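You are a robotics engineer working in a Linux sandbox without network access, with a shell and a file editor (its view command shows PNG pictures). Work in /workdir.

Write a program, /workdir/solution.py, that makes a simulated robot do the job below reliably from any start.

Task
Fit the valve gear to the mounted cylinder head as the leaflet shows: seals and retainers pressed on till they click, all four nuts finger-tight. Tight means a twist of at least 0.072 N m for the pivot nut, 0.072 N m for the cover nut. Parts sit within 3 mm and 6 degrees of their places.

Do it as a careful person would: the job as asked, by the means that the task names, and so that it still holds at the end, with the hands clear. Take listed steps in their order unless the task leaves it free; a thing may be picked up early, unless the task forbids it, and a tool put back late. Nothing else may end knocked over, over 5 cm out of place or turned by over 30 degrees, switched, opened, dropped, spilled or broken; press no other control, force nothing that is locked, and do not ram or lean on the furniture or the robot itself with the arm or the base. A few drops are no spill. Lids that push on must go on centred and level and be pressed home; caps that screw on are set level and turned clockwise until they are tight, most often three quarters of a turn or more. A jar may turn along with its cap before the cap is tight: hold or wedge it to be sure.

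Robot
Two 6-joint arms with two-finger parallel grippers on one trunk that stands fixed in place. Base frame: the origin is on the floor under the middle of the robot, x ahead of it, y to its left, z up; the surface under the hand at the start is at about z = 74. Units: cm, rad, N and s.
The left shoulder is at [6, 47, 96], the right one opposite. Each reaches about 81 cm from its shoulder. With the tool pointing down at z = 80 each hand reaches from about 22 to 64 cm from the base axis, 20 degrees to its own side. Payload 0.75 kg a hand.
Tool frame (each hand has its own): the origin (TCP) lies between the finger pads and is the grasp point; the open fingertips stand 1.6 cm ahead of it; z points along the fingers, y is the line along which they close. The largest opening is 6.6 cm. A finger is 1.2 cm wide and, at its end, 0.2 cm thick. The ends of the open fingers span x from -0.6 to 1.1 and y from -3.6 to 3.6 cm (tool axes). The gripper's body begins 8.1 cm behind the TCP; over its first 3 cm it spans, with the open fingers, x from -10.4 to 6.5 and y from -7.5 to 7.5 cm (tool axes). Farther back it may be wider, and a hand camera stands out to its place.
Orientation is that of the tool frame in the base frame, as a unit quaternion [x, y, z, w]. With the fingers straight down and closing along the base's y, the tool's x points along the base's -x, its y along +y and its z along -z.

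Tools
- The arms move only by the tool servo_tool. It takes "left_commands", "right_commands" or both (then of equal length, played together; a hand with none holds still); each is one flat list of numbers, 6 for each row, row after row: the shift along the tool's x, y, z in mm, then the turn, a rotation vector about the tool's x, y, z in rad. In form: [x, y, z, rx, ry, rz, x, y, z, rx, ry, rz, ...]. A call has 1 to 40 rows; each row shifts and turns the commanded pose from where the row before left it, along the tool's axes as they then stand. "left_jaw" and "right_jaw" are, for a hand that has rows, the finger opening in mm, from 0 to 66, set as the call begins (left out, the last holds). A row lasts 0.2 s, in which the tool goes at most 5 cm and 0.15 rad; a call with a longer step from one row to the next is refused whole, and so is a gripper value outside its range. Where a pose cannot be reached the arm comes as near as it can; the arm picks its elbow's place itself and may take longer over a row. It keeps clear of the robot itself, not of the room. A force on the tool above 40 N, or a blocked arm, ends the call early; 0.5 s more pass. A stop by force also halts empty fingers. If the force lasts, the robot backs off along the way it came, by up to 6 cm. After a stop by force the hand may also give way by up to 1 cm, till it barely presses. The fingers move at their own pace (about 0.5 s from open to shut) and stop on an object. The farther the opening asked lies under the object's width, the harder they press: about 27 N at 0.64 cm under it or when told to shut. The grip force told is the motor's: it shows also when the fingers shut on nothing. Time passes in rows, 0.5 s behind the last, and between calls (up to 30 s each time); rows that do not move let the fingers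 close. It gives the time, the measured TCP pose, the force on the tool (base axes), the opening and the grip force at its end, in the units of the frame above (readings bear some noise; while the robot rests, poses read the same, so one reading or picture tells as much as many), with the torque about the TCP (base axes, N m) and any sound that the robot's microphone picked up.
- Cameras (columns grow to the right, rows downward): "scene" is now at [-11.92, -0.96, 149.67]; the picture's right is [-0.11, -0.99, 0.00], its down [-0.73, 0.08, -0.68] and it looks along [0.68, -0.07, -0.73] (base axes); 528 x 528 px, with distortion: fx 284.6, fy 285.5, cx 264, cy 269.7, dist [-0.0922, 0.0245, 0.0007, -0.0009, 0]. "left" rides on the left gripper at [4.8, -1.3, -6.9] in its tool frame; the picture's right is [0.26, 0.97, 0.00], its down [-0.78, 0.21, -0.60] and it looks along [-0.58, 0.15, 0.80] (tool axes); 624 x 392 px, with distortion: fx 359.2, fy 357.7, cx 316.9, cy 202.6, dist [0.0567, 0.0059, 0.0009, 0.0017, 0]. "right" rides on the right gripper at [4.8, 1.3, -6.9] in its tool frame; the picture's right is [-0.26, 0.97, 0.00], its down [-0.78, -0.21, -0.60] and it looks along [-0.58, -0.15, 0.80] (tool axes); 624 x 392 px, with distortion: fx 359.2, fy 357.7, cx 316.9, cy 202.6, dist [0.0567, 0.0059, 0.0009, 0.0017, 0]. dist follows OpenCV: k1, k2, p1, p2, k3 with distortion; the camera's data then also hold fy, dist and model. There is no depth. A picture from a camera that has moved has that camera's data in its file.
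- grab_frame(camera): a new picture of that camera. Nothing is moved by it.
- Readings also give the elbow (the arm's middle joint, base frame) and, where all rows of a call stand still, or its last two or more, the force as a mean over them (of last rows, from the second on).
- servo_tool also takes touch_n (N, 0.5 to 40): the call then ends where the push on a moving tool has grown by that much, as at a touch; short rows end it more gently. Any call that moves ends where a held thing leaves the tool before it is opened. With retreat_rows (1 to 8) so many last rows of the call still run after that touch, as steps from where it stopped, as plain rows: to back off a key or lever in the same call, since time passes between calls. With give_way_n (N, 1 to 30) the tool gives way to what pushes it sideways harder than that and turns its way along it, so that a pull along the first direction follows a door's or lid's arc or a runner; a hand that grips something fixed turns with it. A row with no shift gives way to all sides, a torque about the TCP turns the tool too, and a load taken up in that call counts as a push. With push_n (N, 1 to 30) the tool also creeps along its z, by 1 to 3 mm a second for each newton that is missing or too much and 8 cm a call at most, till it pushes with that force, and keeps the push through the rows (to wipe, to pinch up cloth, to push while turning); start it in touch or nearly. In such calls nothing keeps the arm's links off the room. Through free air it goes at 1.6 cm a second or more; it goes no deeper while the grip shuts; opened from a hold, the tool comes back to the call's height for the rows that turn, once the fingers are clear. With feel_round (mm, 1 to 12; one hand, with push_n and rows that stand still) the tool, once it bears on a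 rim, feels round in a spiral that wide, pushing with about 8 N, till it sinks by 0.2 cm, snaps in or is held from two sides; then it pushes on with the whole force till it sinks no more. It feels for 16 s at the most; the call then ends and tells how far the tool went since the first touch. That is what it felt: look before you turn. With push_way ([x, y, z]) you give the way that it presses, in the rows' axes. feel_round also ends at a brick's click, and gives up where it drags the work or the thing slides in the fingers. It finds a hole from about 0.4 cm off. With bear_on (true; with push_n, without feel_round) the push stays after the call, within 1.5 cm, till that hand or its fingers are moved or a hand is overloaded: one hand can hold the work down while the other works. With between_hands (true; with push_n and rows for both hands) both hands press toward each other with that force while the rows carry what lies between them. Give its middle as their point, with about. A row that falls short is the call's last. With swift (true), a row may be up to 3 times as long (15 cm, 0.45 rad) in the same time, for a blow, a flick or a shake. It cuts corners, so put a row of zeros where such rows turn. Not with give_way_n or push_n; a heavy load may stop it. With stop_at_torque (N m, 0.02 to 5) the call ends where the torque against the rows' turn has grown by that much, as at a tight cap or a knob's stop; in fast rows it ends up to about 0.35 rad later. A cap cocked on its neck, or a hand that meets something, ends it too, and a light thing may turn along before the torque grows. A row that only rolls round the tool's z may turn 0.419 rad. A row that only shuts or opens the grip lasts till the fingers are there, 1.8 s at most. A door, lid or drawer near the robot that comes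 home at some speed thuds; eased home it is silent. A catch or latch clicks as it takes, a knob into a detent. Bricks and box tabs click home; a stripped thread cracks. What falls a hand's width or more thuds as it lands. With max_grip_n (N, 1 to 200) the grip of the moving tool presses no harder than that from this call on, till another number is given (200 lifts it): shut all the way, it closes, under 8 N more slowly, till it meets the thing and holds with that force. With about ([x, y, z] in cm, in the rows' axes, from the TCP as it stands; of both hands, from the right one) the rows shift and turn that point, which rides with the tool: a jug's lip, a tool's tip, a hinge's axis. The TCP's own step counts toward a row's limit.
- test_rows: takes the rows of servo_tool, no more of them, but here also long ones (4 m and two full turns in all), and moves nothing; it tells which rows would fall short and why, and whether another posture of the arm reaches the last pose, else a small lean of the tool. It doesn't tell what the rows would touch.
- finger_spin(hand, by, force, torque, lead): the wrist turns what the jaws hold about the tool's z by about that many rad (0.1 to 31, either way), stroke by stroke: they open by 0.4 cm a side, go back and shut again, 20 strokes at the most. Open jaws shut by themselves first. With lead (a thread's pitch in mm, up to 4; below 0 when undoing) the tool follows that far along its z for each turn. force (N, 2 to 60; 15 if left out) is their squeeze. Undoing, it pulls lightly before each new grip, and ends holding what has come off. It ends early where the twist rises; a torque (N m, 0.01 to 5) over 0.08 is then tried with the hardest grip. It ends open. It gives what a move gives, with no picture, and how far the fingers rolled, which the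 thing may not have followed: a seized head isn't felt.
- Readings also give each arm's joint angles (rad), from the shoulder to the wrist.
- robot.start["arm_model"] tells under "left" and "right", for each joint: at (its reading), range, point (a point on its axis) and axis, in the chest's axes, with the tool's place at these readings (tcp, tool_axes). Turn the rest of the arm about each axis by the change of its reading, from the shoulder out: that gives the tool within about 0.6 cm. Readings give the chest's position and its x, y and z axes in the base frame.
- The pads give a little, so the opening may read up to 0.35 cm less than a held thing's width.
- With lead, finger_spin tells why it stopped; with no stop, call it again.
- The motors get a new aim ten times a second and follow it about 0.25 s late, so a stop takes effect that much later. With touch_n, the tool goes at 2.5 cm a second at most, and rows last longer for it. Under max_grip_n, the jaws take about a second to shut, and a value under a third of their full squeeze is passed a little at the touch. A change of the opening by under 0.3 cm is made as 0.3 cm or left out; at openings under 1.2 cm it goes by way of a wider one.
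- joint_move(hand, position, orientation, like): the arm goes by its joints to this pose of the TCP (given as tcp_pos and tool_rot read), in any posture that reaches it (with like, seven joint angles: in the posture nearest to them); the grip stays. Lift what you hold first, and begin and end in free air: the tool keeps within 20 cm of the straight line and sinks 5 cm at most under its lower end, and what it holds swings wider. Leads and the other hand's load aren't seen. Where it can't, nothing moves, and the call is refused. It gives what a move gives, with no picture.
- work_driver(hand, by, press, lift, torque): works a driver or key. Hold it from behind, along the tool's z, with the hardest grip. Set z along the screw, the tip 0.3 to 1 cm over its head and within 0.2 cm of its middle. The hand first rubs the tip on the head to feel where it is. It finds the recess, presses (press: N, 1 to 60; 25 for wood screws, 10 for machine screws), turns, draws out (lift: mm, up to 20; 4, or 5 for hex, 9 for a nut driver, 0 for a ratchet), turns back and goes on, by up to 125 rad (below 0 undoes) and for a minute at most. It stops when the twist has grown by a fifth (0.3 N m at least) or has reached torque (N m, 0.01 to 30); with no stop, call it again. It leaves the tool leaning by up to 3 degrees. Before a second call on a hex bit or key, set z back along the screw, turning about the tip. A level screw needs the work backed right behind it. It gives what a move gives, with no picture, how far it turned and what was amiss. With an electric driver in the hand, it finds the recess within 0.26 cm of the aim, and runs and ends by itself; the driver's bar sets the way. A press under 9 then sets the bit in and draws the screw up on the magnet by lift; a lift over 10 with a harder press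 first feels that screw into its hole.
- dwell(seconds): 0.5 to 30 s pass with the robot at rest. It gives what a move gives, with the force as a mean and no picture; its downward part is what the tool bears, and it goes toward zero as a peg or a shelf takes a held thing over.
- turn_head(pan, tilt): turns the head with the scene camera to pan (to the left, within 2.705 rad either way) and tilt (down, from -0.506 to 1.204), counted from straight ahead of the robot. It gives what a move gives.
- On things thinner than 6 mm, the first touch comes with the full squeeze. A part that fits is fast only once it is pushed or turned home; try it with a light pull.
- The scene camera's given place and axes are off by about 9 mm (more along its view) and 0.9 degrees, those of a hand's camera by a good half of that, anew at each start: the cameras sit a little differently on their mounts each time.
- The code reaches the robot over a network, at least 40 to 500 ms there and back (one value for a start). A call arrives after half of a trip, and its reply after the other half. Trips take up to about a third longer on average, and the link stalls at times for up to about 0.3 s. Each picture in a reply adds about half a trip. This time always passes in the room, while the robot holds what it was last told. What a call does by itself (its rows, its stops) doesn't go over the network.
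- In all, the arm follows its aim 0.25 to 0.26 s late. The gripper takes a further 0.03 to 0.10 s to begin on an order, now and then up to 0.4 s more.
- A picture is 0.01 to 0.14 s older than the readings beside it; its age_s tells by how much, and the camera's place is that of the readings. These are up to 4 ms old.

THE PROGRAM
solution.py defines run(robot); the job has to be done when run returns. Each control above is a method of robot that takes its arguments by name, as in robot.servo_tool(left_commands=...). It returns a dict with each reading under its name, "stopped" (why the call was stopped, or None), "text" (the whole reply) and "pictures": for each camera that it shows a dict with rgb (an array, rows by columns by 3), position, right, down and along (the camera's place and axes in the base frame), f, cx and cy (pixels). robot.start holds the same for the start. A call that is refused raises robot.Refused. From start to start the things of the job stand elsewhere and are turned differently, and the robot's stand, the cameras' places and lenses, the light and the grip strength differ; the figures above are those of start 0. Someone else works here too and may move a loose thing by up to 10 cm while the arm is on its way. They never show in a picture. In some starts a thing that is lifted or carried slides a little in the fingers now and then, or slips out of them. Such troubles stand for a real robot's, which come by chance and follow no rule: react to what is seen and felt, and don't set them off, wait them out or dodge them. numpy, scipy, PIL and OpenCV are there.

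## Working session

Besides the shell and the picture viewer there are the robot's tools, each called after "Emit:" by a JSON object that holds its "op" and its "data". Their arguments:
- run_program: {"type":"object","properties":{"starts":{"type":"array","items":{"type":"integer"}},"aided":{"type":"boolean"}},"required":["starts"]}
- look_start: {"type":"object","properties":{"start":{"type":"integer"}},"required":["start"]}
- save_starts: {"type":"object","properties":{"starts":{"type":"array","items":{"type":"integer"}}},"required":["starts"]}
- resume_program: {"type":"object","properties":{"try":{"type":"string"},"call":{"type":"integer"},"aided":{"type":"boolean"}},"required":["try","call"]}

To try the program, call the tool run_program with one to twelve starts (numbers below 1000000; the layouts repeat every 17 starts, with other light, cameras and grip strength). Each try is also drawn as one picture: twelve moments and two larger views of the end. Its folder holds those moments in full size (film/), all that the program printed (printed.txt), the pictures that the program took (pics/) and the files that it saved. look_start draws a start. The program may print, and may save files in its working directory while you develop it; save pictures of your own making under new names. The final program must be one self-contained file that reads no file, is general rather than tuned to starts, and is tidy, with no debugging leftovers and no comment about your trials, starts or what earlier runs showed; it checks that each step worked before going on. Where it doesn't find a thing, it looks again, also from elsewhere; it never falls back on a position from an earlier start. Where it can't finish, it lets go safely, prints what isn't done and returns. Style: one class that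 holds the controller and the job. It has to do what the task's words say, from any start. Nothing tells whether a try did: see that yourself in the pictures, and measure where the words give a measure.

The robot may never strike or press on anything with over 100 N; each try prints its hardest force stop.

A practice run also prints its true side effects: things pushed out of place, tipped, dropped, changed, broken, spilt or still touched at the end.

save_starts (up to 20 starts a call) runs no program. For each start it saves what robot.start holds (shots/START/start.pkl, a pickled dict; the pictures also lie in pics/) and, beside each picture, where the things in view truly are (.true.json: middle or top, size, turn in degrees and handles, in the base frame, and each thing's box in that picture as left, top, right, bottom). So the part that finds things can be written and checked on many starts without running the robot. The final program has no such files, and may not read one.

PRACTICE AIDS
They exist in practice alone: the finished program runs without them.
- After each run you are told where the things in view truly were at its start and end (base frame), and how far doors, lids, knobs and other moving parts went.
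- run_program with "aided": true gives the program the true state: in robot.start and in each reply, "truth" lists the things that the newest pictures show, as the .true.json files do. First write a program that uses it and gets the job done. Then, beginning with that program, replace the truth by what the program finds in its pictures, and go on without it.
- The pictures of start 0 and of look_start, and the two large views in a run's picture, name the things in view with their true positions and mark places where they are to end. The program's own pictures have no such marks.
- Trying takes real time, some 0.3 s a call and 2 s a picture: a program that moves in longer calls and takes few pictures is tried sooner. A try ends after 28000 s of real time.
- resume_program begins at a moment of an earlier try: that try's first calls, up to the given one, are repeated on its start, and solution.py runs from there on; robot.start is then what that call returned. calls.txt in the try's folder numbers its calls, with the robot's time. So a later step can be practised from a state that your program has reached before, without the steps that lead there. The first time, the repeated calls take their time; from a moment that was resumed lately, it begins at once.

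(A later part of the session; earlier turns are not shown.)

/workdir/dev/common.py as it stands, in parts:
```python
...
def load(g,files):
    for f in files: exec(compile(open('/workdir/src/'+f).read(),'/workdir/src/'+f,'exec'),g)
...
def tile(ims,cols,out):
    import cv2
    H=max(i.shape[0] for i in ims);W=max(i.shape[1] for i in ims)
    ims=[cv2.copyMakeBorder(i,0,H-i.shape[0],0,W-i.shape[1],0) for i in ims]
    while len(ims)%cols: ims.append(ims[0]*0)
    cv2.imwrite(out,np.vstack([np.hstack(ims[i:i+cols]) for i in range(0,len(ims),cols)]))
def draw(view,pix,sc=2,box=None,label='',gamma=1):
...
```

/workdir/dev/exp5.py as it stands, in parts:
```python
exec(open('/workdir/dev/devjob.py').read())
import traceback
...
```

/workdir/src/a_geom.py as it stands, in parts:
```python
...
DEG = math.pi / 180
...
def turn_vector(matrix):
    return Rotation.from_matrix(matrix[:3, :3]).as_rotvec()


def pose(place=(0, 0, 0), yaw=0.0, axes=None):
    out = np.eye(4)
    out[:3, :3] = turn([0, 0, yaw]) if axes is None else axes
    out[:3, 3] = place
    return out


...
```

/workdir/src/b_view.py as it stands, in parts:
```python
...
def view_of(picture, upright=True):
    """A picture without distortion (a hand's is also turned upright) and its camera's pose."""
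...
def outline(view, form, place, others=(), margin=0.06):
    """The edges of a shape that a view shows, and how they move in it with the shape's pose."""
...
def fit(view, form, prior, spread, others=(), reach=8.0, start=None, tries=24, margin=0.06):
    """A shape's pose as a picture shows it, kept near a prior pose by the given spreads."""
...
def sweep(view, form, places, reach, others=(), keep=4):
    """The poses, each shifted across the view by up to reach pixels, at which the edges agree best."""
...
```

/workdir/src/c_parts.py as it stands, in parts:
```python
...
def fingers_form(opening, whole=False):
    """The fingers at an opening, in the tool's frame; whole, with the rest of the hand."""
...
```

Emit:
{"op": "run_program", "data": {"starts": [0,3,5,10,1,8], "aided": true}}

```text
start 0: the program ran to its end; ended at 770 s after 435 calls; force stops 0; side effects: vg pivot2 is still touched; picture: runs/014_start0/film.png
truly, at the start (base frame, cm): valve spring middle [29.8, 29.0, 75.5], turned 35.0 degrees; push rod middle [35.5, 21.0, 79.8], turned -90.0 degrees; rocker arm middle [25.1, -30.4, 74.5], turned 128.0 degrees; valve spring middle [39.3, -17.7, 75.5], turned -2.0 degrees; push rod middle [35.5, 17.0, 79.8], turned -90.0 degrees; rocker arm middle [32.1, -10.5, 74.5], turned -69.0 degrees; guide plate middle [32.9, -32.7, 74.8], turned 180.0 degrees; cork gasket middle [47.6, -27.0, 74.6], turned -92.0 degrees; rocker cover middle [45.6, 18.8, 77.5], turned 89.0 degrees; stem seal middle [36.9, 26.8, 74.4], turned 13.0 degrees; spring retainer middle [30.5, 2.7, 74.4], turned -173.0 degrees; spring retainer middle [24.7, -36.7, 74.4], turned -62.0 degrees; pivot nut middle [51.7, 8.1, 74.6], turned 44.0 degrees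; pivot nut middle [30.3, 20.6, 74.6], turned -176.0 degrees; cover nut middle [55.9, -16.1, 74.5], turned -88.0 degrees; cover nut middle [40.4, 7.4, 74.5], turned 50.0 degrees
truly, at the end (base frame, cm): valve spring middle [42.8, -0.8, 83.9], turned -126.0 degrees; rocker arm middle [45.4, -5.2, 86.7], turned -91.0 degrees; valve spring middle [42.8, -5.2, 83.9], turned 89.0 degrees; push rod middle [47.9, -5.2, 81.0], turned -50.0 degrees; rocker arm middle [45.5, -0.8, 86.7], turned -91.0 degrees; guide plate middle [46.6, -3.0, 84.2], turned -90.0 degrees; cork gasket middle [47.6, -27.0, 74.6], turned -92.0 degrees; rocker cover middle [45.6, 18.8, 77.5], turned 89.0 degrees; spring retainer middle [42.8, -0.8, 85.6], turned 49.0 degrees; spring retainer middle [42.8, -5.2, 85.6], turned 129.0 degrees; pivot nut middle [51.7, 8.1, 74.6], turned 44.0 degrees; pivot nut middle [45.5, -0.8, 88.4], turned -10.0 degrees; cover nut middle [55.9, -16.1, 74.5], turned -88.0 degrees; cover nut middle [40.4, 7.4, 74.5], turned 50.0 degrees; valve gear leaflet middle [71.3, 3.8, 87.3], turned -93.0 degrees; orange banded socket middle [26.3, -55.5, 75.5], turned -90.0 degrees
.8 mm [ 0.4 -0.1  0.4] deg [0.3 0.2 0.1]
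702 #399 gripped rocker 1.6 26.8
710 #402   v94 rocker score 0.71 len 227 sur 1.1 mm [ 0.   0.  -0.3] deg [ 0.1 -2.3  0.7]
710 #402   v94 head score 0.77 len 562 sur 0.5 mm [ 0.1 -0.1  0.3] deg [-0.1  0.1 -0. ]
712 #404   v95 rocker score 0.71 len 228 sur 0.2 mm [ 0. -0.  0.] deg [-0.2 -0.1 -0. ]
712 #404   v95 head score 0.76 len 566 sur 0.9 mm [-0.5 -0.1 -0.4] deg [-0.1  0.1  0. ]
715 #406     over 14.00 mm [0.1 0.3] z 14.25 deg [ 0.   0.  -0.1] F [ 7. 10.  0.] w 1.6
717 #407     at mm [-0.2 -0.3] z 13.65 deg [-0.1  0.2 -0.3] F [2. 0. 3.] w 1.6
718 #409   v96 rocker score 0.69 len 227 sur 0.2 mm [ 0.   0.  -0.2] deg [-0.   0.3  0. ]
718 #409   v96 head score 0.76 len 548 sur 0.5 mm [-0.1  0.  -0.1] deg [-0.2  0.1 -0. ]
718 #409     past mm [-0.5 -0.1] z 13.41 deg [0.1 0.4 0.1] F [ 8. 10. -2.] w 1.6
718 #409   TRUE rocker arm [ 0.4 -2.2 14.1] -90.0 2 [13.4 14.7]
718 #409   TRUE rocker arm [ 0.5  2.2 12.7] -91.0 0 [12.1 13.2]
721 #410     down mm [-0.6  0. ] z 12.4 deg [ 0.2  0.  -0.2] F [3. 2. 3.] w 1.6
721 #411   TRUE rocker arm [ 0.4 -2.2 13.1] -91.0 2 [12.4 13.7]
721 #411   TRUE rocker arm [ 0.5  2.2 12.7] -91.0 0 [12.1 13.2]
725 #414 RESULT rocker
725 #414   TRUE rocker arm [ 0.4 -2.2 12.7] -91.0 0 [12.1 13.2]
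725 #414   TRUE rocker arm [ 0.5  2.2 12.7] -91.0 0 [12.1 13.2]
725 #414 CHECKPOINT 11 call 414
725 #414 PLAN pivot nut [29.28 20.61] left t20 B c1.1 at[0. 0.] h154>-40 
735 #417   v99 pivot nut score 0.93 len 54 sur 0.6 mm [ 3.1  0.9 -0.6] deg [ 1.8 -0.7  0.1]
738 #419   v100 pivot nut score 0.85 len 79 sur 1.3 mm [ 0.4 -0.8 -1. ] deg [-0.8 -1.3 -0.5]
748 #427 gripped pivot nut 1.33 26.8
758 #430   v101 pivot nut score 0.71 len 66 sur 1.8 mm [-0.7  0.4 -0.7] deg [1.4 1.6 0. ]
758 #430   v101 head score 0.75 len 451 sur 0.4 mm [ 0.2 -0.   0.1] deg [ 0.  -0.1  0.1]
760 #432   v102 pivot nut score 0.73 len 66 sur 0.3 mm [-0.  -0.  -0.2] deg [-0.   0.1 -0. ]
760 #432   v102 head score 0.78 len 381 sur 0.6 mm [0.2 0.3 0.1] deg [ 0.1 -0.   0.1]
762 #433     over mm [-0.2  0. ] z 14.34 deg [ 0.  -0.  -0.2] F [-3.  4. -1.] w 1.33
769 #434     on mm [-0.4  0.6] z 13.59 deg [-0.   0.1 -0.1] F [-4.  2. 11.] w 1.33
769 #435   TRUE pivot nut [ 0.5  2.2 14.4] -10.0 0 [13.8 15. ]
769 #435 TROUBLE Traceback (most recent call last):
  File "solution.py", line 24, in run
    nut=J.start_nut(arm,spot,plan.end)
  File "job", line 805, in start_nut
  File "job", line 188, in slide
<run_path>.Trouble: a pose is out of reach

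start 3: the program crashed; ended at 711 s after 483 calls; force stops 0; side effects: none; picture: runs/014_start3/film.png
truly, at the start (base frame, cm): valve spring middle [42.1, 21.4, 75.5], turned 133.0 degrees; push rod middle [45.5, 31.0, 79.8], turned -90.0 degrees; rocker arm middle [42.9, -8.7, 74.5], turned -100.0 degrees; valve spring middle [50.3, 24.3, 75.5], turned 180.0 degrees; push rod middle [45.5, 27.0, 79.8], turned -90.0 degrees; rocker arm middle [34.6, -14.0, 74.5], turned 160.0 degrees; guide plate middle [45.1, -17.8, 74.8], turned -97.0 degrees; cork gasket middle [57.9, -8.9, 74.6], turned -88.0 degrees; rocker cover middle [60.5, 37.1, 77.5], turned 82.0 degrees; stem seal middle [62.9, 21.1, 74.4], turned -48.0 degrees; stem seal middle [37.0, -0.1, 74.4], turned -59.0 degrees; spring retainer middle [45.1, -3.5, 74.4], turned -38.0 degrees; spring retainer middle [34.9, 4.9, 74.4], turned -174.0 degrees; pivot nut middle [53.4, 16.1, 74.6], turned -165.0 degrees; pivot nut middle [35.3, -21.7, 74.6], turned 163.0 degrees; cover nut middle [58.6, 21.1, 74.5], turned -6.0 degrees
truly, at the end (base frame, cm): valve spring middle [42.8, 21.7, 75.5], turned 136.0 degrees; rocker arm middle [42.9, -8.7, 74.5], turned -100.0 degrees; rocker arm middle [34.6, -14.0, 74.5], turned 160.0 degrees; guide plate middle [45.1, -17.8, 74.8], turned -97.0 degrees; cork gasket middle [57.9, -8.9, 74.6], turned -88.0 degrees; rocker cover middle [60.5, 37.1, 77.5], turned 82.0 degrees; spring retainer middle [34.9, 4.9, 74.4], turned -174.0 degrees; pivot nut middle [35.3, -21.7, 74.6], turned 163.0 degrees; orange banded socket middle [36.3, -45.5, 75.5], turned -90.0 degrees; green banded socket middle [36.3, -51.1, 75.5], turned -90.0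 degrees; pink banded socket middle [41.7, -48.3, 75.5], turned -90.0 degrees; black banded socket middle [36.3, -56.7, 75.5], turned -90.0 degrees; yellow banded socket middle [41.7, -53.9, 75.5], turned -90.0 degrees; white banded socket middle [41.7, -59.5, 75.5], turned -90.0 degrees
LAN rocker [42.58 -8.7 ] left t35 B c1.3 at[0. 0.] h-11>-1 
618 #413   v93 rocker score 0.69 len 159 sur 1.0 mm [ 1.5 -1.1 -0.5] deg [-0.8 -0.8  0.5]
621 #415   v94 rocker score 0.66 len 225 sur 1.5 mm [-0.3 -0.9  0.4] deg [ 0.3 -0.4 -0.1]
630 #423 gripped rocker 0.0 21.2
634 #425 missed
634 #425 PLAN rocker [42.71 -8.86] left t35 B c1.3 at[0. 0.] h-10>-1 
635 #427   v95 rocker score 0.71 len 157 sur 1.5 mm [ 0.1  0.3 -1.3] deg [-0.9 -0.8 -0.1]
637 #429   v96 rocker score 0.67 len 224 sur 0.9 mm [-0.2 -0.   0.6] deg [ 0.1 -0.5  0.1]
642 #432 gripped rocker 0.0 19.8
645 #434 missed
645 #434 PLAN rocker [42.7  -8.85] left t35 B c1.3 at[0. 0.] h-10>-1 
646 #436   v97 rocker score 0.70 len 154 sur 1.2 mm [ 0.4  0.1 -1.1] deg [-0.9 -0.6 -0. ]
648 #438   v98 rocker score 0.67 len 221 sur 1.4 mm [ 0.1 -0.6  0.5] deg [ 0.4 -0.3 -0. ]
655 #443 gripped rocker 0.0 19.2
658 #445 missed
658 #445 PLAN rocker [42.71 -8.87] left t35 B c1.3 at[0. 0.] h-10>-1 
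659 #447   v99 rocker score 0.70 len 154 sur 1.1 mm [ 0.1 -0.2 -1.3] deg [-0.7 -0.6 -0. ]
662 #449   v100 rocker score 0.66 len 222 sur 0.7 mm [ 0.  -0.1  0.3] deg [ 0.4 -0.4 -0. ]
671 #457 gripped rocker 0.0 18.8
674 #459 missed
674 #459 PLAN rocker [42.71 -8.87] left t35 B c1.3 at[0. 0.] h-10>-1 
675 #461   v101 rocker score 0.70 len 159 sur 1.2 mm [ 0.1  0.1 -1.1] deg [-0.7 -0.7  0. ]
678 #463   v102 rocker score 0.66 len 224 sur 0.8 mm [ 0.1 -0.2  0.4] deg [ 0.3 -0.4  0.1]
684 #468 gripped rocker 0.0 20.0
688 #470 missed
688 #470 PLAN rocker [42.71 -8.88] left t35 B c1.3 at[0. 0.] h-10>-1 
689 #472   v103 rocker score 0.69 len 156 sur 1.3 mm [ 0.3  0.3 -1.1] deg [-1.  -0.5 -0. ]
691 #474   v104 rocker score 0.67 len 226 sur 1.0 mm [-0.1 -0.1  0.7] deg [ 0.3 -0.2 -0. ]
696 #477 gripped rocker 0.0 19.5
700 #479 missed
700 #479 CHECKPOINT 10 call 479
700 #479 PLAN rocker [ 34.22 -13.91] left t35 B c1.9 at[-1.6  0. ] h-111>-1 
708 #481   v105 rocker score 0.75 len 126 sur 0.9 mm [6.4 0.  0.4] deg [ 0.8 -0.2  0.1]
710 #483   v106 rocker score 0.69 len 203 sur 1.1 mm [-0.3 -0.8 -0.3] deg [-0.1  0.5 -0.1]
Traceback (most recent call last):
  File "solution.py", line 16, in run
    r=J.pick(thing,plan)
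  File "job", line 625, in pick
  File "job", line 188, in slide
<run_path>.Trouble: a pose is out of reach

start 5: the program ran to its end; ended at 787 s after 419 calls; force stops 0; side effects: vg pivot2 is still touched; picture: runs/014_start5/film.png
truly, at the start (base frame, cm): valve spring middle [36.0, -7.3, 75.5], turned -175.0 degrees; push rod middle [35.5, 16.0, 79.8], turned -90.0 degrees; rocker arm middle [30.0, -2.5, 74.5], turned -83.0 degrees; valve spring middle [33.2, -17.7, 75.5], turned -102.0 degrees; push rod middle [35.5, 12.0, 79.8], turned -90.0 degrees; rocker arm middle [38.0, -39.2, 74.5], turned 59.0 degrees; guide plate middle [34.8, -25.9, 74.8], turned 20.0 degrees; cork gasket middle [54.2, -30.1, 74.6], turned -79.0 degrees; rocker cover middle [51.0, 21.9, 77.5], turned 98.0 degrees; stem seal middle [55.9, -17.9, 74.4], turned 151.0 degrees; stem seal middle [42.0, 3.8, 74.4], turned 114.0 degrees; spring retainer middle [42.5, -17.4, 74.4], turned 98.0 degrees; spring retainer middle [40.8, 10.6, 74.4], turned 61.0 degrees; pivot nut middle [37.6, -0.5, 74.6], turned -116.0 degrees; pivot nut middle [47.7, 1.5, 74.6], turned -92.0 degrees; bronze bush middle [33.5, 35.0, 74.6], turned -90.0 degrees
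truly, at the end (base frame, cm): valve spring middle [42.8, -5.8, 83.9], turned -160.0 degrees; rocker arm middle [45.5, -5.8, 86.7], turned -90.0 degrees; valve spring middle [42.8, -10.2, 83.9], turned 11.0 degrees; push rod middle [47.9, -10.3, 81.0], turned -8.0 degrees; rocker arm middle [45.5, -10.2, 86.7], turned -91.0 degrees; guide plate middle [46.6, -8.0, 84.2], turned -90.0 degrees; cork gasket middle [54.2, -30.1, 74.6], turned -79.0 degrees; rocker cover middle [51.0, 21.9, 77.5], turned 98.0 degrees; spring retainer middle [42.8, -10.2, 85.6], turned -30.0 degrees; spring retainer middle [42.8, -5.8, 85.6], turned -131.0 degrees; pivot nut middle [37.6, -0.5, 74.6], turned -116.0 degrees; pivot nut middle [45.5, -5.8, 88.4], turned -60.0 degrees; valve gear leaflet middle [75.2, -13.0, 87.3], turned -87.0 degrees; orange banded socket middle [26.3, -60.5, 75.5], turned -90.0 degrees; pink banded socket middle [31.7, -63.3, 75.5], turned -90.0 degrees; green banded socket middle [26.3, -66.1, 75.5], turned -90.0 degrees
1.8 mm [ 0.1 -0.6 -1.3] deg [-0.5  0.9 -0.2]
708 #382 gripped rocker 1.56 29.0
718 #385   v94 rocker score 0.69 len 221 sur 1.4 mm [-0.2  0.3 -0.9] deg [ 0.6 -1.4  0. ]
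718 #385   v94 head score 0.70 len 586 sur 1.3 mm [ 0.1 -0.7  1.2] deg [-0.   0.1 -0.1]
720 #387   v95 rocker score 0.68 len 222 sur 0.4 mm [ 0.   0.1 -0.1] deg [ 0.4 -0.1  0.1]
720 #387   v95 head score 0.69 len 598 sur 0.5 mm [-0.1 -0.3  0.3] deg [-0.1  0.1  0. ]
722 #388     over 14.00 mm [-0.2 -0.1] z 14.2 deg [-0.1  0.1  0. ] F [-6. -7. -1.] w 1.56
724 #389     at mm [0.2 0.5] z 13.8 deg [0.1 0.  0.2] F [1. 2. 2.] w 1.56
725 #391   v96 rocker score 0.66 len 221 sur 0.1 mm [-0.1 -0.  -0. ] deg [-0.   0.1 -0.1]
725 #391   v96 head score 0.70 len 583 sur 0.7 mm [0.1 0.2 0.4] deg [-0.1  0.1  0.1]
725 #391     past mm [-0.3  0.2] z 13.43 deg [0.1 0.1 0.1] F [1. 1. 1.] w 1.56
725 #391   TRUE rocker arm [ 0.5  2.2 12.7] -90.0 0 [12.1 13.2]
725 #391   TRUE rocker arm [ 0.4 -2.2 14.1] -90.0 2 [13.5 14.7]
728 #392     down mm [-0.   0.3] z 12.46 deg [-0.1  0.2 -0.1] F [2. 1. 2.] w 1.56
728 #393   TRUE rocker arm [ 0.5  2.2 12.7] -90.0 0 [12.1 13.2]
728 #393   TRUE rocker arm [ 0.5 -2.1 13.2] -91.0 2 [12.6 13.8]
733 #396 RESULT rocker
733 #396   TRUE rocker arm [ 0.5  2.2 12.7] -90.0 0 [12.1 13.2]
733 #396   TRUE rocker arm [ 0.5 -2.2 12.7] -91.0 0 [12.1 13.2]
733 #396 CHECKPOINT 11 call 396
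733 #396 PLAN pivot nut [47.89  0.91] left t35 B c2.9 at[0. 0.] h-62>-30 
745 #399   v99 pivot nut score 0.86 len 62 sur 0.2 mm [-0.4  1.5 -0.2] deg [-0.4  0.2 -0.3]
748 #401   v100 pivot nut score 0.83 len 84 sur 0.6 mm [-0.2 -0.1 -0.5] deg [-1.2 -0.1  1.2]
753 #404 gripped pivot nut 1.33 29.0
768 #408   v101 pivot nut score 0.80 len 70 sur 1.2 mm [ 0.2 -0.4 -0.1] deg [-0.6 -0.5  0.2]
768 #408   v101 head score 0.81 len 403 sur 0.6 mm [-0.1  0.1 -0.5] deg [-0.   0.   0.1]
770 #410   v102 pivot nut score 0.79 len 70 sur 0.4 mm [-0.  -0.  -0.3] deg [0.2 0.4 0. ]
770 #410   v102 head score 0.79 len 375 sur 0.8 mm [-0.1 -0.3  0.6] deg [0.  0.  0.2]
779 #417     over mm [-0.3 -0.6] z 14.22 deg [-0.1  0.  -0.1] F [ 2. -3.  1.] w 1.33
786 #418     on mm [0.  0.4] z 13.65 deg [ 0.1 -0.2  0.2] F [-4.  2.  9.] w 1.33
786 #419   TRUE pivot nut [ 0.5  2.2 14.4] -60.0 0 [13.8 15. ]
786 #419 TROUBLE Traceback (most recent call last):
  File "solution.py", line 24, in run
    nut=J.start_nut(arm,spot,plan.end)
  File "job", line 805, in start_nut
  File "job", line 188, in slide
<run_path>.Trouble: a pose is out of reach

start 10: the program ran to its end; ended at 747 s after 491 calls; force stops 2, the hardest at 40 N; side effects: vg pivot2 is still touched; picture: runs/014_start10/film.png
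truly, at the start (base frame, cm): valve spring middle [37.7, -5.7, 75.5], turned 37.0 degrees; push rod middle [45.5, 16.0, 79.8], turned -90.0 degrees; rocker arm middle [39.2, 4.8, 74.5], turned 101.0 degrees; valve spring middle [49.0, -17.4, 75.5], turned 57.0 degrees; push rod middle [45.5, 12.0, 79.8], turned -90.0 degrees; rocker arm middle [38.1, -31.8, 74.5], turned 106.0 degrees; guide plate middle [51.2, -42.0, 74.8], turned -106.0 degrees; cork gasket middle [58.3, -27.9, 74.9], turned -91.0 degrees; rocker cover middle [64.4, 15.8, 77.5], turned -7.0 degrees; stem seal middle [41.4, -1.0, 74.4], turned -6.0 degrees; stem seal middle [51.1, 3.8, 74.4], turned -166.0 degrees; spring retainer middle [41.7, -21.1, 74.4], turned -85.0 degrees; spring retainer middle [49.9, -24.2, 74.4], turned -87.0 degrees; pivot nut middle [54.1, 13.7, 74.6], turned 7.0 degrees; pivot nut middle [50.5, -30.9, 74.6], turned -28.0 degrees; cover nut middle [41.1, 22.2, 74.5], turned -3.0 degrees
truly, at the end (base frame, cm): valve spring middle [52.8, -5.8, 83.9], turned 144.0 degrees; rocker arm middle [55.4, -5.8, 86.7], turned -91.0 degrees; valve spring middle [52.8, -10.2, 83.9], turned 20.0 degrees; rocker arm middle [55.5, -10.2, 86.7], turned -90.0 degrees; guide plate middle [56.6, -8.0, 84.2], turned -89.0 degrees; cork gasket middle [58.3, -27.9, 74.9], turned -91.0 degrees; rocker cover middle [64.8, 15.8, 77.5], turned -8.0 degrees; spring retainer middle [52.8, -5.8, 85.6], turned 39.0 degrees; spring retainer middle [52.8, -10.2, 85.6], turned 69.0 degrees; pivot nut middle [55.5, -10.0, 88.7], turned -130.0 degrees; valve gear leaflet middle [79.6, -19.8, 87.3], turned -84.0 degrees; steel plate middle [42.5, 45.0, 74.9], turned -90.0 degrees; bronze bush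 middle [43.5, 35.0, 74.6], turned -90.0 degrees; steel plate middle [42.5, 58.5, 74.9], turned -90.0 degrees; thrust washer middle [50.5, 35.0, 74.9], turned -90.0 degrees
ded pose is now the measured one']
686 #456   v105 pivot nut score 0.05 len 63 sur 0.7 mm [-0.   0.6 -0.1] deg [ 0.3  0.  -0. ]
686 #456   v105 pivot nut score 0.56 len 12 sur 3.2 mm [-1.8  5.9 10.1] deg [-3.6 -0.8 -0.1]
691 #459   !! servo_tool ['stopped in row 1 (left hand): the force on the tool passed its limit at 40 N (the readings are from after the stop); the commanded pose is now the measured one']
693 #460 PLAN pivot nut [38.14 12.  ] right t30 B c1.2 at[0. 0.] h45>80 
705 #464   v106 pivot nut score 0.07 len 63 sur 2.6 mm [14.5  5.9  0.3] deg [-1.1 -0.6  3. ]
705 #464 missing
705 #464 PLAN pivot nut [38.14 12.  ] right t30 B c1.2 at[0. 0.] h45>80 
707 #466   v107 pivot nut score 0.08 len 61 sur 3.2 mm [18.7 -6.6  2.2] deg [ 0.4  0.7 -5.7]
707 #466 missing
707 #466 PLAN pivot nut [38.14 12.  ] right t30 B c1.2 at[0. 0.] h45>80 
708 #468   v108 pivot nut score 0.05 len 46 sur 3.1 mm [  4.2 -18.1   1.5] deg [-0.2 -0.8  9.1]
708 #468 missing
708 #468 PLAN pivot nut [38.14 12.  ] right t30 B c1.2 at[0. 0.] h45>80 
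710 #470   v109 pivot nut score 0.04 len 57 sur 2.6 mm [  3.1 -15.4  -0.4] deg [ 1.4 -1.  -1.8]
710 #470 missing
710 #470 PLAN pivot nut [38.14 12.  ] right t30 B c1.2 at[0. 0.] h45>80 
711 #472   v110 pivot nut score 0.04 len 56 sur 2.8 mm [  0.6 -16.7   0.5] deg [ 2.  -1.1 -1. ]
711 #472 missing
711 #472 CHECKPOINT 12 call 472
711 #472 PLAN pivot nut [ 50.5  -31.17] right t20 B c1.0 at[0. 0.] h-178>80 
721 #474   v111 pivot nut score 0.94 len 56 sur 0.6 mm [-3.7 -0.2 -1.2] deg [-1.2  0.6  0.5]
723 #476   v112 pivot nut score 0.83 len 75 sur 0.8 mm [ 0.3  0.4 -1.3] deg [-0.  -0.  -0.1]
731 #483 gripped pivot nut 1.32 32.6
737 #486   v113 pivot nut score 0.74 len 64 sur 0.6 mm [-0.1 -0.  -0.5] deg [ 0.2 -0.1 -0. ]
737 #486   v113 head score 0.82 len 333 sur 0.8 mm [-0.2 -0.2 -0.1] deg [ 0.3  0.1 -0. ]
739 #488   v114 pivot nut score 0.73 len 64 sur 0.2 mm [ 0.  -0.  -0.1] deg [ 0.2 -0.1  0.1]
739 #488   v114 head score 0.79 len 322 sur 1.0 mm [0.3 0.5 0.1] deg [ 0.3  0.1 -0. ]
740 #489     over mm [0.3 0.1] z 14.34 deg [ 0.2  0.  -0.3] F [-8. -6. -0.] w 1.32
747 #490     on mm [-0.   2.5] z 13.97 deg [ 0.4 -0.1 -0. ] F [-1. -2.  6.] w 1.32
747 #491   TRUE pivot nut [ 0.5 -2.  14.7] -130.0 2 [14.1 15.3]
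747 #491 TROUBLE Traceback (most recent call last):
  File "solution.py", line 24, in run
    nut=J.start_nut(arm,spot,plan.end)
  File "job", line 805, in start_nut
  File "job", line 188, in slide
<run_path>.Trouble: a pose is out of reach

start 1: the program ran to its end; ended at 1075 s after 793 calls; force stops 0; side effects: none; picture: runs/014_start1/film.png
truly, at the start (base frame, cm): valve spring middle [51.9, 42.9, 75.5], turned -59.0 degrees; push rod middle [40.5, 46.0, 79.8], turned -90.0 degrees; rocker arm middle [61.1, 20.9, 74.5], turned -22.0 degrees; valve spring middle [56.6, 32.2, 75.5], turned -82.0 degrees; push rod middle [40.5, 42.0, 79.8], turned -90.0 degrees; rocker arm middle [43.0, 12.3, 74.5], turned 61.0 degrees; guide plate middle [41.6, -10.4, 74.8], turned 54.0 degrees; cork gasket middle [53.8, 4.4, 74.6], turned -90.0 degrees; rocker cover middle [58.9, 55.0, 77.5], turned 114.0 degrees; stem seal middle [38.2, 30.5, 74.4], turned -51.0 degrees; stem seal middle [43.6, 51.2, 74.4], turned -107.0 degrees; spring retainer middle [37.3, 23.1, 74.4], turned -61.0 degrees; spring retainer middle [33.8, 0.2, 74.4], turned -149.0 degrees; pivot nut middle [53.1, 36.5, 74.6], turned -144.0 degrees; pivot nut middle [31.6, 50.8, 74.6], turned -122.0 degrees; cover nut middle [36.6, 5.5, 74.5], turned 160.0 degrees
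truly, at the end (base frame, cm): rocker arm middle [43.0, 12.3, 74.5], turned 61.0 degrees; guide plate middle [39.9, -5.0, 74.8], turned 60.0 degrees; cork gasket middle [53.8, 4.4, 74.6], turned -90.0 degrees; spring retainer middle [37.3, 23.1, 74.4], turned -61.0 degrees; spring retainer middle [33.8, 0.2, 74.4], turned -149.0 degrees; valve gear leaflet middle [77.0, 14.1, 87.3], turned -83.0 degrees; black banded socket middle [31.3, -41.7, 75.5], turned -90.0 degrees; green banded socket middle [31.3, -36.1, 75.5], turned -90.0 degrees; white banded socket middle [36.7, -44.5, 75.5], turned -90.0 degrees; yellow banded socket middle [36.7, -38.9, 75.5], turned -90.0 degrees; orange banded socket middle [31.3, -30.5, 75.5], turned -90.0 degrees; pink banded socket middle [36.7, -33.3, 75.5], turned -90.0 degrees; call-out tray middle [54.5, -42.0, 75.4], turned -90.0 degrees
ivot nut [53.55 35.84] left t0 B c0.5 at[0. 0.] h-114>50 
949 #703   v141 pivot nut score 0.95 len 57 sur 0.2 mm [ 0.   0.  -0.5] deg [ 0.  -0.1  0.1]
951 #705   v142 pivot nut score 0.93 len 82 sur 0.6 mm [-0.3  0.2 -0.3] deg [0.3 0.4 0.2]
955 #708 gripped pivot nut 0.0 23.6
958 #710 missed
958 #710 PLAN pivot nut [53.55 35.84] left t0 A c0.5 at[0. 0.] h66>-130 
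960 #712   v143 pivot nut score 0.95 len 60 sur 0.3 mm [ 0.1  0.1 -0.1] deg [ 0.2  0.1 -0. ]
962 #714   v144 pivot nut score 0.92 len 79 sur 0.3 mm [ 0.   0.2 -0.4] deg [ 0.3  0.2 -0.1]
966 #717 gripped pivot nut 0.0 23.2
970 #719 missed
970 #719 CHECKPOINT 13 call 719
970 #719 PLAN gasket [53.64  4.39] left t0 A c0.9 at[-4.7  2.3] h-90>-90 
978 #721   v145 gasket score 0.86 len 423 sur 0.8 mm [ 3.5 -4.3 -0.1] deg [-4.   0.6 -0.6]
980 #723   v146 gasket score 0.76 len 388 sur 1.2 mm [ 0.6  0.6 -0.5] deg [-0.1 -0.2  0.1]
987 #728 gripped gasket 0.0 16.4
992 #730 missed
992 #730 PLAN gasket [54.02  3.98] left t0 B c0.8 at[-4.7  2.3] h90>90 
994 #732   v147 gasket score 0.85 len 352 sur 0.5 mm [ 0.2  0.1 -0.1] deg [-0.1  0.  -0.2]
996 #734   v148 gasket score 0.76 len 380 sur 0.4 mm [ 0.1  0.  -0.2] deg [-0.1 -0.1  0. ]
1003 #739 gripped gasket 0.0 17.6
1007 #741 missed
1007 #741 PLAN gasket [54.04  3.99] left t0 A c0.8 at[-4.7  2.3] h-90>-90 
1010 #743   v149 gasket score 0.84 len 351 sur 0.8 mm [-0.4  0.2 -0.2] deg [-0.   0.1 -0.1]
1012 #745   v150 gasket score 0.75 len 371 sur 0.1 mm [0.1 0.  0. ] deg [0. 0. 0.]
1022 #753 gripped gasket 0.0 0.0
1025 #755 missed
1025 #755 PLAN gasket [54.03  3.99] left t0 B c0.8 at[-4.7  2.3] h90>90 
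1027 #757   v151 gasket score 0.86 len 338 sur 0.5 mm [-0.2  0.1  0.1] deg [-0.1  0.1 -0.1]
1029 #759   v152 gasket score 0.74 len 368 sur 0.4 mm [ 0.2 -0.  -0.1] deg [-0.  -0.1  0.1]
1038 #767 gripped gasket 0.02 0.1
1043 #769 missed
1043 #769 PLAN gasket [54.03  3.99] left t0 B c0.8 at[-4.7  2.3] h90>90 
1046 #771   v153 gasket score 0.85 len 353 sur 0.4 mm [-0.2 -0.1 -0.1] deg [-0.   0.1 -0. ]
1048 #773   v154 gasket score 0.76 len 373 sur 0.3 mm [-0.  -0.1 -0.1] deg [ 0.  -0.1  0.1]
1057 #781 gripped gasket 0.0 15.0
1060 #783 missed
1060 #783 PLAN gasket [54.03  3.99] left t0 B c0.8 at[-4.7  2.3] h90>90 
1063 #785   v155 gasket score 0.86 len 329 sur 0.6 mm [-0.1  0.4  0.1] deg [-0.   0.1 -0.1]
1065 #787   v156 gasket score 0.76 len 382 sur 0.4 mm [ 0.1  0.1 -0.1] deg [0.1 0.  0.1]
1071 #791 gripped gasket 0.0 0.2
1075 #793 missed
1075 #793 CHECKPOINT end call 793

start 8: the program ran to its end; ended at 111 s after 48 calls; force stops 0; side effects: none; picture: runs/014_start8/film.png
truly, at the start (base frame, cm): valve spring middle [36.9, -6.8, 75.5], turned 85.0 degrees; push rod middle [40.5, 26.0, 79.8], turned -90.0 degrees; rocker arm middle [59.0, -1.1, 74.5], turned -19.0 degrees; valve spring middle [30.6, 8.4, 75.5], turned 4.0 degrees; push rod middle [40.5, 22.0, 79.8], turned -90.0 degrees; rocker arm middle [31.3, -12.9, 74.5], turned -125.0 degrees; guide plate middle [42.6, -22.6, 74.8], turned 68.0 degrees; cork gasket middle [53.7, -14.7, 74.6], turned -97.0 degrees; rocker cover middle [52.7, 30.1, 77.5], turned 173.0 degrees; stem seal middle [33.0, 18.5, 74.4], turned -19.0 degrees; stem seal middle [41.8, -9.8, 74.4], turned 124.0 degrees; spring retainer middle [49.9, 13.0, 74.4], turned -84.0 degrees; spring retainer middle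 [34.1, 3.4, 74.4], turned 57.0 degrees; pivot nut middle [38.7, 11.3, 74.6], turned -110.0 degrees; cover nut middle [39.9, 0.6, 74.5], turned 15.0 degrees; cover nut middle [57.7, 12.1, 74.5], turned 98.0 degrees
truly, at the end (base frame, cm): valve spring middle [36.9, -6.8, 75.5], turned 85.0 degrees; push rod middle [40.5, 26.0, 79.8], turned -90.0 degrees; valve spring middle [30.6, 8.4, 75.5], turned 4.0 degrees; push rod middle [40.5, 22.0, 79.8], turned -90.0 degrees; rocker arm middle [31.3, -12.9, 74.5], turned -125.0 degrees; guide plate middle [42.6, -22.6, 74.8], turned 68.0 degrees; cork gasket middle [53.7, -14.7, 74.6], turned -97.0 degrees; rocker cover middle [52.7, 30.1, 77.5], turned 173.0 degrees; spring retainer middle [49.9, 13.0, 74.4], turned -84.0 degrees; spring retainer middle [34.1, 3.4, 74.4], turned 57.0 degrees; pivot nut middle [38.7, 11.3, 74.6], turned -110.0 degrees; cover nut middle [39.9, 0.6, 74.5], turned 15.0 degrees; valve gear leaflet middle [79.1, 5.2, 87.3], turned -82.0 degrees; bronze bush middle [38.5, 45.0, 74.6], turned -90.0 degrees; steel plate middle [37.5, 55.0, 74.9], turned -90.0 degrees; thrust washer middle [45.5, 45.0, 74.9], turned -90.0 degrees
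 3.2] deg [ 1.5  2.1 -0.8]
61 #21   v6 head score 0.78 len 826 sur 1.7 mm [-3.7 -5.7 -2.3] deg [-0.2  0.4  0.2]
61 #21   v7 head score 0.77 len 917 sur 1.1 mm [-1.9  0.6 -1.4] deg [0.1 0.4 0.6]
61 #21   v8 head score 0.83 len 833 sur 1.2 mm [1.4 0.1 0.7] deg [-0.3  0.4  0.3]
61 #21 right mount [ 4.32  1.1  -7.01] err [ 0.68  0.6  -0.37 -2.62 -0.4  -0.13  0.   -0.01 -0.01] [-0.01  0.02 -0.05  0.15  0.05  0.05] head [ 0.35 -0.25  0.  ] 0.03
61 #21 ['head', 'stand', 'spring', 'rod', 'rocker', 'spring', 'rod', 'rocker', 'plate', 'gasket', 'cover', 'seal', 'seal', 'retainer', 'retainer', 'pivot nut', 'cover nut', 'cover nut', 'pivot nut']
61 #21 CHECKPOINT 00 call 21
61 #21 PLAN seal [33.34 18.24] left t15 B c0.6 at[0. 0.] h101>-30 
72 #24   v9 seal score 0.93 len 42 sur 0.8 mm [ 0.1 -0.1  1.8] deg [-0.4 -3.8 -0.3]
74 #26   v10 seal score 0.16 len 46 sur 1.5 mm [ 0.8  0.2 -1.9] deg [-2.9 -3.1  0.1]
77 #27 missing
77 #27 PLAN seal [33.37 18.23] left t15 B c0.6 at[0. 0.] h101>-30 
78 #29   v11 seal score 0.13 len 40 sur 0.4 mm [-0.1 -0.  -1.9] deg [ 0.6  0.2 -0. ]
78 #29 missing
78 #29 PLAN seal [33.37 18.23] left t15 B c0.6 at[0. 0.] h101>-30 
80 #31   v12 seal score 0.13 len 40 sur 1.1 mm [ 0.5 -0.8 -4. ] deg [ 1.7 -0.1  0. ]
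80 #31 missing
80 #31 PLAN seal [33.37 18.23] left t15 B c0.6 at[0. 0.] h101>-30 
82 #33   v13 seal score 0.13 len 41 sur 1.5 mm [0.2 0.5 4.3] deg [-0.2  5.1 -0.1]
82 #33 missing
82 #33 PLAN seal [33.37 18.23] left t15 B c0.6 at[0. 0.] h101>-30 
84 #35   v14 seal score 0.15 len 41 sur 1.4 mm [-0.7  0.3  0.5] deg [-2.7 -4.5 -0. ]
84 #35 missing
84 #35 PLAN seal [33.37 18.23] left t15 B c0.6 at[0. 0.] h101>-30 
87 #37   v15 seal score 0.15 len 40 sur 1.1 mm [ 1.  -0.5 -5.5] deg [ 1.  -0.8 -0.2]
87 #37 missing
87 #37 CHECKPOINT 01 call 37
87 #37 PLAN seal [ 42.15 -10.06] right t20 B c0.6 at[0. 0.] h14>30 
97 #40   v16 seal score 0.92 len 41 sur 1.1 mm [-1.2  0.5  0.6] deg [ 5.2 -0.3  0.3]
100 #42   v17 seal score 0.91 len 47 sur 0.9 mm [-0.3 -0.3  0.4] deg [1.7 1.9 0.5]
105 #46 gripped seal 1.15 33.1
111 #48   !! servo_tool ['stopped in row 12 (right hand): the held thing left the tool; the commanded pose is now the measured one']
111 #48 TROUBLE le "solution.py", line 26, in run
    else: J.put_on(arm,spot,plan.end)
          ~~~~~~~~^^^^^^^^^^^^^^^^^^^
  File "job", line 749, in put_on
  File "job", line 741, in bring_over
  File "job", line 553, in travel
  File "job", line 587, in swing
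<run_path>.Trouble: the arm was stopped on its way
```

```bash
cd /workdir && for k in 0 5 10 3; do echo "=== $k"; grep -E "mount|!!|press|TROUBLE|missed|missing|moved|RESULT|NO P" -A0 runs/014_start$k/printed.txt | grep -v RESULT | cut -c1-150 | awk 'NR<=34'; done
```

```text
=== 0
32 #12 left mount [ 4.36 -1.39 -7.05] err [ 0.17  0.14 -0.48  0.    3.    5.88  0.02 -0.02 -0.01] [ 0.   -0.   -0.01  0.14 -0.03  0.05] head [-0.58  0
--
63 #21 right mount [ 4.87  1.07 -7.16] err [-1.16 -0.67  0.86  3.69  1.81 -0.16 -0.   -0.   -0.04] [ 0.01 -0.06 -0.04  0.16 -0.02  0.05] head [-0.89  
--
118 #52     press 5 [ 0.19  0.04 -0.74] [ 5.  -7.3 13.4] 0.97
119 #53   !! servo_tool ['heard: snap']
119 #53     press 10 [ 0.09  0.04 -1.84] [ 3.8 -5.5 18.2] 0.97
--
174 #88     press 5 [ 0.59  0.42 -0.98] [ 2.7 -3.4 12.3] 0.97
175 #89   !! servo_tool ['heard: snap']
175 #89     press 10 [ 0.61  0.55 -1.78] [ 1.2 -2.1 18.1] 0.97
--
--
--
379 #208     press 5 [-0.99  1.27 -0.2 ] [-2.7  3.6  9.8] 1.25
380 #209     press 10 [-1.    1.29 -0.59] [ 1.5 -1.2 15.8] 1.25
381 #210   !! servo_tool ['heard: snap']
381 #210     press 15 [-0.83  1.1  -1.5 ] [  9.6 -11.6  28.4] 1.25
--
433 #240     press 5 [ 0.29  0.21 -0.42] [ 3.4  5.8 12.5] 1.25
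434 #241   !! servo_tool ['heard: snap']
434 #241     press 10 [-0.01 -0.1  -1.63] [ 6.5  7.3 18.7] 1.25
--
--
--
--
657 #368   !! servo_tool ["right hand out of reach, approached as far as the arm can: row 1 (row 1: the arm would meet the robot's body; short by 0.4 
--
--
--
769 #435 TROUBLE Traceback (most recent call last):
=== 5
33 #12 left mount [ 4.27 -1.41 -6.36] err [ 0.28  0.02 -0.3  -3.45 -0.91  2.77  0.   -0.01 -0.03] [ 0.    0.   -0.03  0.13 -0.01  0.06] head [-0.23 -0
--
64 #21 right mount [ 4.93  1.34 -7.03] err [ 0.92  0.22 -0.06 -4.14  0.35  0.28  0.   -0.01 -0.02] [-0.01  0.01 -0.05  0.14 -0.01  0.04] head [ 0.16 -
--
124 #53     press 5 [ 0.44  0.02 -1.74] [ 4.  -5.  10.3] 0.88
125 #54     press 10 [ 0.6   0.14 -1.96] [ 5.8 -7.9 17.5] 0.88
126 #55   !! servo_tool ['heard: snap']
126 #55     press 15 [ 0.45  0.23 -2.37] [ 2.  -2.7 18. ] 0.88
--
204 #99     press 5 [ 0.4  -0.27 -1.08] [ 4.5  3.9 10.9] 0.92
205 #100     press 10 [ 0.35 -0.31 -1.26] [ 5.4  6.4 15.3] 0.92
206 #101   !! servo_tool ['heard: snap']
206 #101     press 15 [ 0.26 -0.55 -2.28] [ 8.   7.5 20.5] 0.95
--
--
--
321 #167 missed
--
388 #208     press 5 [-0.32  0.37 -1.2 ] [ 1.1 -1.9 10.9] 1.26
389 #209   !! servo_tool ['heard: snap']
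389 #209     press 10 [-0.69  0.55 -2.13] [ 4.2 -6.6 15.5] 1.26
--
449 #240     press 5 [-0.22 -0.69 -0.62] [0.5 0.8 9.5] 1.26
450 #241   !! servo_tool ['heard: snap']
450 #241     press 10 [-0.02 -0.47 -1.89] [ 2.6  7.6 20.9] 1.29
--
--
--
--
--
--
786 #419 TROUBLE Traceback (most recent call last):
=== 10
30 #12 left mount [ 4.99 -1.55 -6.27] err [-0.15 -1.39  2.79  2.93 -0.61 -0.21 -0.08  0.01 -0.14] [-0.   -0.    0.08  0.22  0.02 -0.05] head [ 0.87  0
--
59 #21 right mount [ 4.8   1.19 -7.02] err [ 0.86  0.42 -0.45 -3.63  0.8   0.97  0.02 -0.02 -0.03] [ 0.    0.04 -0.01  0.15 -0.01  0.04] head [ 0.06 -
--
105 #56     press 5 [-0.14 -0.36 -0.67] [ 1.8  2.2 11.1] 0.93
106 #57     press 10 [-0.34 -0.26 -1.03] [ 3.5  3.9 17.6] 0.93
107 #58     press 15 [-0.37 -1.62 -2.38] [ 5.1  5.1 24.9] 0.99
108 #59     press 20 [-0.85 -1.5  -2.69] [ 6.2  7.5 29.1] 0.99
108 #60     press 25 [-0.53 -1.6  -3.18] [ 9.6 11.1 36.5] 0.99
109 #61   !! servo_tool ['heard: snap', 'stopped in row 1 (right hand): the force on the tool passed its limit at 40 N (the readings are from after th
109 #61     press 30 [-0.46 -0.96 -1.67] [1.2 0.7 4.4] 0.96
--
152 #97     press 5 [ 0.01  0.48 -1.06] [ 3.7  3.4 12.9] 0.96
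152 #98     press 10 [-0.33  0.52 -1.28] [ 7.   7.2 15.2] 0.99
153 #99   !! servo_tool ['heard: snap']
153 #99     press 15 [-0.53  0.79 -2.45] [12.3 10.3 24.1] 0.96
--
--
--
290 #196     press 5 [ 0.65 -0.56 -0.6 ] [ 2.9  3.5 11.7] 1.32
291 #197     press 10 [ 0.62 -0.72 -1.06] [ 6.7  7.2 19.8] 1.32
292 #198   !! servo_tool ['heard: snap']
292 #198     press 15 [ 0.37 -0.85 -1.8 ] [ 0.1 -0.8 20.3] 1.35
--
353 #239   !! servo_tool ['heard: snap']
353 #239     press 5 [-0.75 -0.23 -1.54] [ 5.1  4.3 13.8] 1.35
--
--
--
486 #327 missing
--
--
549 #365 moved
--
=== 3
31 #12 left mount [ 4.06 -1.66 -7.22] err [ 0.2   0.3  -0.   -3.13 -1.51  0.44  0.01  0.01  0.07] [ 0.    0.   -0.29  0.02  0.    0.19] head [-0.52 -0
--
61 #21 right mount [ 4.6   1.12 -7.28] err [ 0.02  0.35 -0.54 -0.84  1.62  0.31  0.02 -0.01  0.03] [-0.    0.03 -0.    0.15 -0.01  0.04] head [-0.15 -
--
88 #36 missed
--
100 #46 missed
--
113 #56 missed
--
125 #66 missed
--
137 #75 missed
--
149 #84 missed
--
165 #94 missed
--
178 #104 missed
--
191 #115 missed
--
205 #126 missed
--
217 #135 missed
--
230 #146 missed
--
250 #159 missed
--
253 #161 missing
--
254 #163 missing
--
```

```bash
cd /workdir && head -32 runs/014_start1/printed.txt | cut -c1-190; ls runs/014_start8/film; tail -5 runs/014_start8/calls.txt
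```

```text
29 #12   v1 head score 0.77 len 655 sur 1.2 mm [-0.8 17.3 10.6] deg [ 2.5  0.2 -0.5]
29 #12   v2 head score 0.75 len 744 sur 2.0 mm [-7.  -0.4 -0.5] deg [-1.1  1.4  0.4]
29 #12   v3 head score 0.78 len 920 sur 3.6 mm [-5.9 -9.2 -1.4] deg [-0.8  0.7 -1.6]
29 #12   v4 head score 0.80 len 854 sur 3.4 mm [-0.9  3.3  0.8] deg [1.7 1.5 0.4]
29 #12 left mount [ 3.93 -1.66 -7.36] err [ 0.08 -0.01  0.52 -0.82 -0.97  0.34  0.02  0.01 -0.03] [ 0.    0.   -0.42  0.03 -0.15  0.18] head [-0.53  0.36  0.  ] -0.91
59 #22   v5 head score 0.79 len 567 sur 2.1 mm [-21.9  -0.   -4.1] deg [2.1 5.4 0.8]
59 #22   v6 head score 0.79 len 837 sur 2.6 mm [  2.8 -10.2  -3.1] deg [ 0.2  1.  -0.2]
59 #22   v7 head score 0.78 len 879 sur 1.2 mm [-1.4  2.8 -2.2] deg [0.1 0.3 1. ]
59 #22   v8 head score 0.81 len 536 sur 1.1 mm [0.5 1.  1.1] deg [-0.1  0.3  0.6]
59 #22 right mount [ 4.37  1.21 -6.77] err [ 2.29  0.79 -0.72 -6.26 -0.57  1.23 -0.01 -0.03  0.04] [-0.02  0.15 -0.06  0.12  0.    0.06] head [-0.22 -0.03  0.  ] 0.22
59 #22 ['head', 'stand', 'spring', 'rod', 'rocker', 'spring', 'rod', 'rocker', 'plate', 'gasket', 'cover', 'seal', 'seal', 'retainer', 'retainer', 'pivot nut', 'pivot nut', 'cover nut', 'cov
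59 #22 CHECKPOINT 00 call 22
59 #22 PLAN seal [43.26 51.15] left t15 B c0.5 at[0. 0.] h-167>160 
69 #25   v9 seal score 0.94 len 41 sur 1.4 mm [ 6.7 -2.8  3. ] deg [ 5.2 -1.7 -0.4]
71 #27   v10 seal score 0.93 len 48 sur 1.1 mm [ 0.1 -0.6  3.1] deg [ 1.9  0.  -0.1]
76 #31 gripped seal 0.0 23.7
80 #33 missed
80 #33 PLAN seal [44.05 50.9 ] left t15 B c0.5 at[0. 0.] h-167>160 
82 #35   v11 seal score 0.94 len 43 sur 1.1 mm [-0.2 -0.4  3.1] deg [ 4.6  0.6 -0.2]
84 #37   v12 seal score 0.92 len 48 sur 0.8 mm [-0.2 -0.2  2. ] deg [ 2.  -0.3 -0.3]
88 #40 gripped seal 0.0 23.2
92 #42 missed
92 #42 PLAN seal [44.09 50.9 ] left t15 B c0.6 at[0. 0.] h-167>160 
94 #44   v13 seal score 0.94 len 41 sur 1.1 mm [-0.3 -0.2  2.1] deg [ 4.9  0.6 -0.2]
96 #46   v14 seal score 0.92 len 48 sur 1.0 mm [-0.2 -0.6  1.9] deg [ 2.1 -0.3 -0.2]
100 #49 gripped seal 0.0 23.6
103 #51 missed
103 #51 PLAN seal [44.11 50.9 ] left t15 B c0.6 at[0. 0.] h-167>160 
104 #53   v15 seal score 0.93 len 44 sur 1.0 mm [-0.1 -0.3  2.1] deg [ 4.3  0.6 -0.2]
106 #55   v16 seal score 0.91 len 49 sur 0.9 mm [ 0.2 -0.2  1.4] deg [ 2.  -0.3 -0. ]
110 #58 gripped seal 0.0 23.7
114 #60 missed
00_0s.png
01_7s.png
02_25s.png
03_31s.png
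04_46s.png
05_55s.png
06_68s.png
07_74s.png
08_87s.png
09_97s.png
10_111s.png
11_111s.png
44 102.2 s servo_tool
45 103.1 s servo_tool
46 105.0 s servo_tool
47 106.8 s servo_tool
48 110.6 s servo_tool
```

```bash
cd /workdir && cat > dev/mt1.py <<'E'
exec(open('/workdir/dev/devjob.py').read())
ims=[]
for run in ('014_start1','014_start3','014_start5'):
  for i in (1,2):
    d=pickle.load(open(f'/workdir/runs/{run}/v{i:03d}.pkl','rb')); v=view_of(d['picture']); v.pose=d['mount']
    form=fingers_form(round(d['opening'],2)); spread=np.repeat([0.5,0.6*DEG],3)
    starts=sweep(v,form,[pose([0,0,z]) for z in np.linspace(-.9,.9,7)],60,keep=10)
    fits=sorted((fit(v,form,np.eye(4),spread,start=s) for s in starts),key=lambda f:-f.score)
    print(run,i,d['opening'],d['mount'][:3,3]); 
    for f in fits[:5]: print('   %.2f'%f.score,f.pose[:3,3],np.degrees(turn_vector(f.pose)),round(f.length))
    ims.append(draw(v,[outline(v,form,fits[0].pose).pixels],1.3,box=(0,0,624,330),gamma=.7))
tile(ims,2,'/workdir/dev/a.png')
E
python dev/mt1.py
```

```text
014_start1 1 6.61 [ 4.77 -1.29 -6.9 ]
   0.54 [0.78 0.02 0.7 ] [ 0.99  0.19 -0.48] 155
   0.54 [0.81 0.03 0.61] [ 0.82  0.15 -0.47] 156
   0.50 [ 0.52 -0.11  1.24] [0.89 0.23 0.24] 149
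   0.49 [ 0.69 -0.01  0.71] [0.4  0.48 0.51] 158
   0.48 [ 0.69 -0.01  0.71] [0.42 0.49 0.49] 156
014_start1 2 4.5 [ 4.77 -1.29 -6.9 ]
   0.62 [0.9  0.23 0.28] [ 0.5   0.33 -0.23] 147
   0.62 [0.9  0.23 0.28] [ 0.51  0.33 -0.21] 150
   0.61 [0.84 0.22 0.46] [ 0.58  0.31 -0.34] 144
   0.60 [0.77 0.21 0.67] [ 0.67  0.3  -0.47] 144
   0.48 [0.56 1.2  0.61] [-0.71  0.69 -1.6 ] 147
014_start3 1 6.6 [ 4.76 -1.3  -6.92]
   0.49 [0.76 0.21 0.04] [0.37 0.26 0.57] 158
   0.48 [ 0.6  -0.35  0.45] [ 0.27  0.1  -1.4 ] 159
   0.47 [0.71 0.18 0.19] [0.45 0.14 0.44] 157
   0.47 [0.58 0.01 0.6 ] [ 0.33  0.15 -0.23] 158
   0.47 [0.76 0.1  0.04] [0.64 0.1  0.27] 157
014_start3 2 4.5 [ 4.76 -1.3  -6.92]
   0.55 [0.74 0.16 0.05] [0.4  0.29 0.56] 157
   0.55 [0.74 0.16 0.07] [0.43 0.29 0.59] 157
   0.53 [0.39 0.66 0.63] [-0.3   0.31 -0.8 ] 151
   0.52 [0.54 0.5  0.18] [ 0.54  0.62 -0.94] 158
   0.52 [0.55 0.49 0.15] [ 0.59  0.67 -0.99] 157
014_start5 1 6.6 [ 4.74 -1.25 -6.92]
   0.74 [ 0.63  0.14 -0.6 ] [-0.07  1.18  0.05] 157
   0.70 [ 0.59  0.12 -0.48] [ 0.2   1.04 -0.  ] 158
   0.69 [ 0.59  0.13 -0.51] [0.17 1.05 0.02] 158
   0.69 [ 0.58  0.12 -0.48] [ 0.22  1.02 -0.  ] 158
   0.57 [0.42 0.32 0.06] [0.29 1.01 0.66] 160
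014_start5 2 4.49 [ 4.74 -1.25 -6.92]
   0.73 [ 0.62  0.15 -0.58] [-0.16  1.08 -0.05] 166
   0.72 [ 0.62  0.15 -0.58] [-0.16  1.09 -0.05] 166
   0.70 [ 0.59  0.14 -0.48] [-0.01  1.03 -0.11] 166
   0.70 [ 0.59  0.14 -0.48] [-0.01  1.01 -0.11] 166
   0.70 [ 0.59  0.14 -0.48] [-0.01  1.02 -0.11] 166
```

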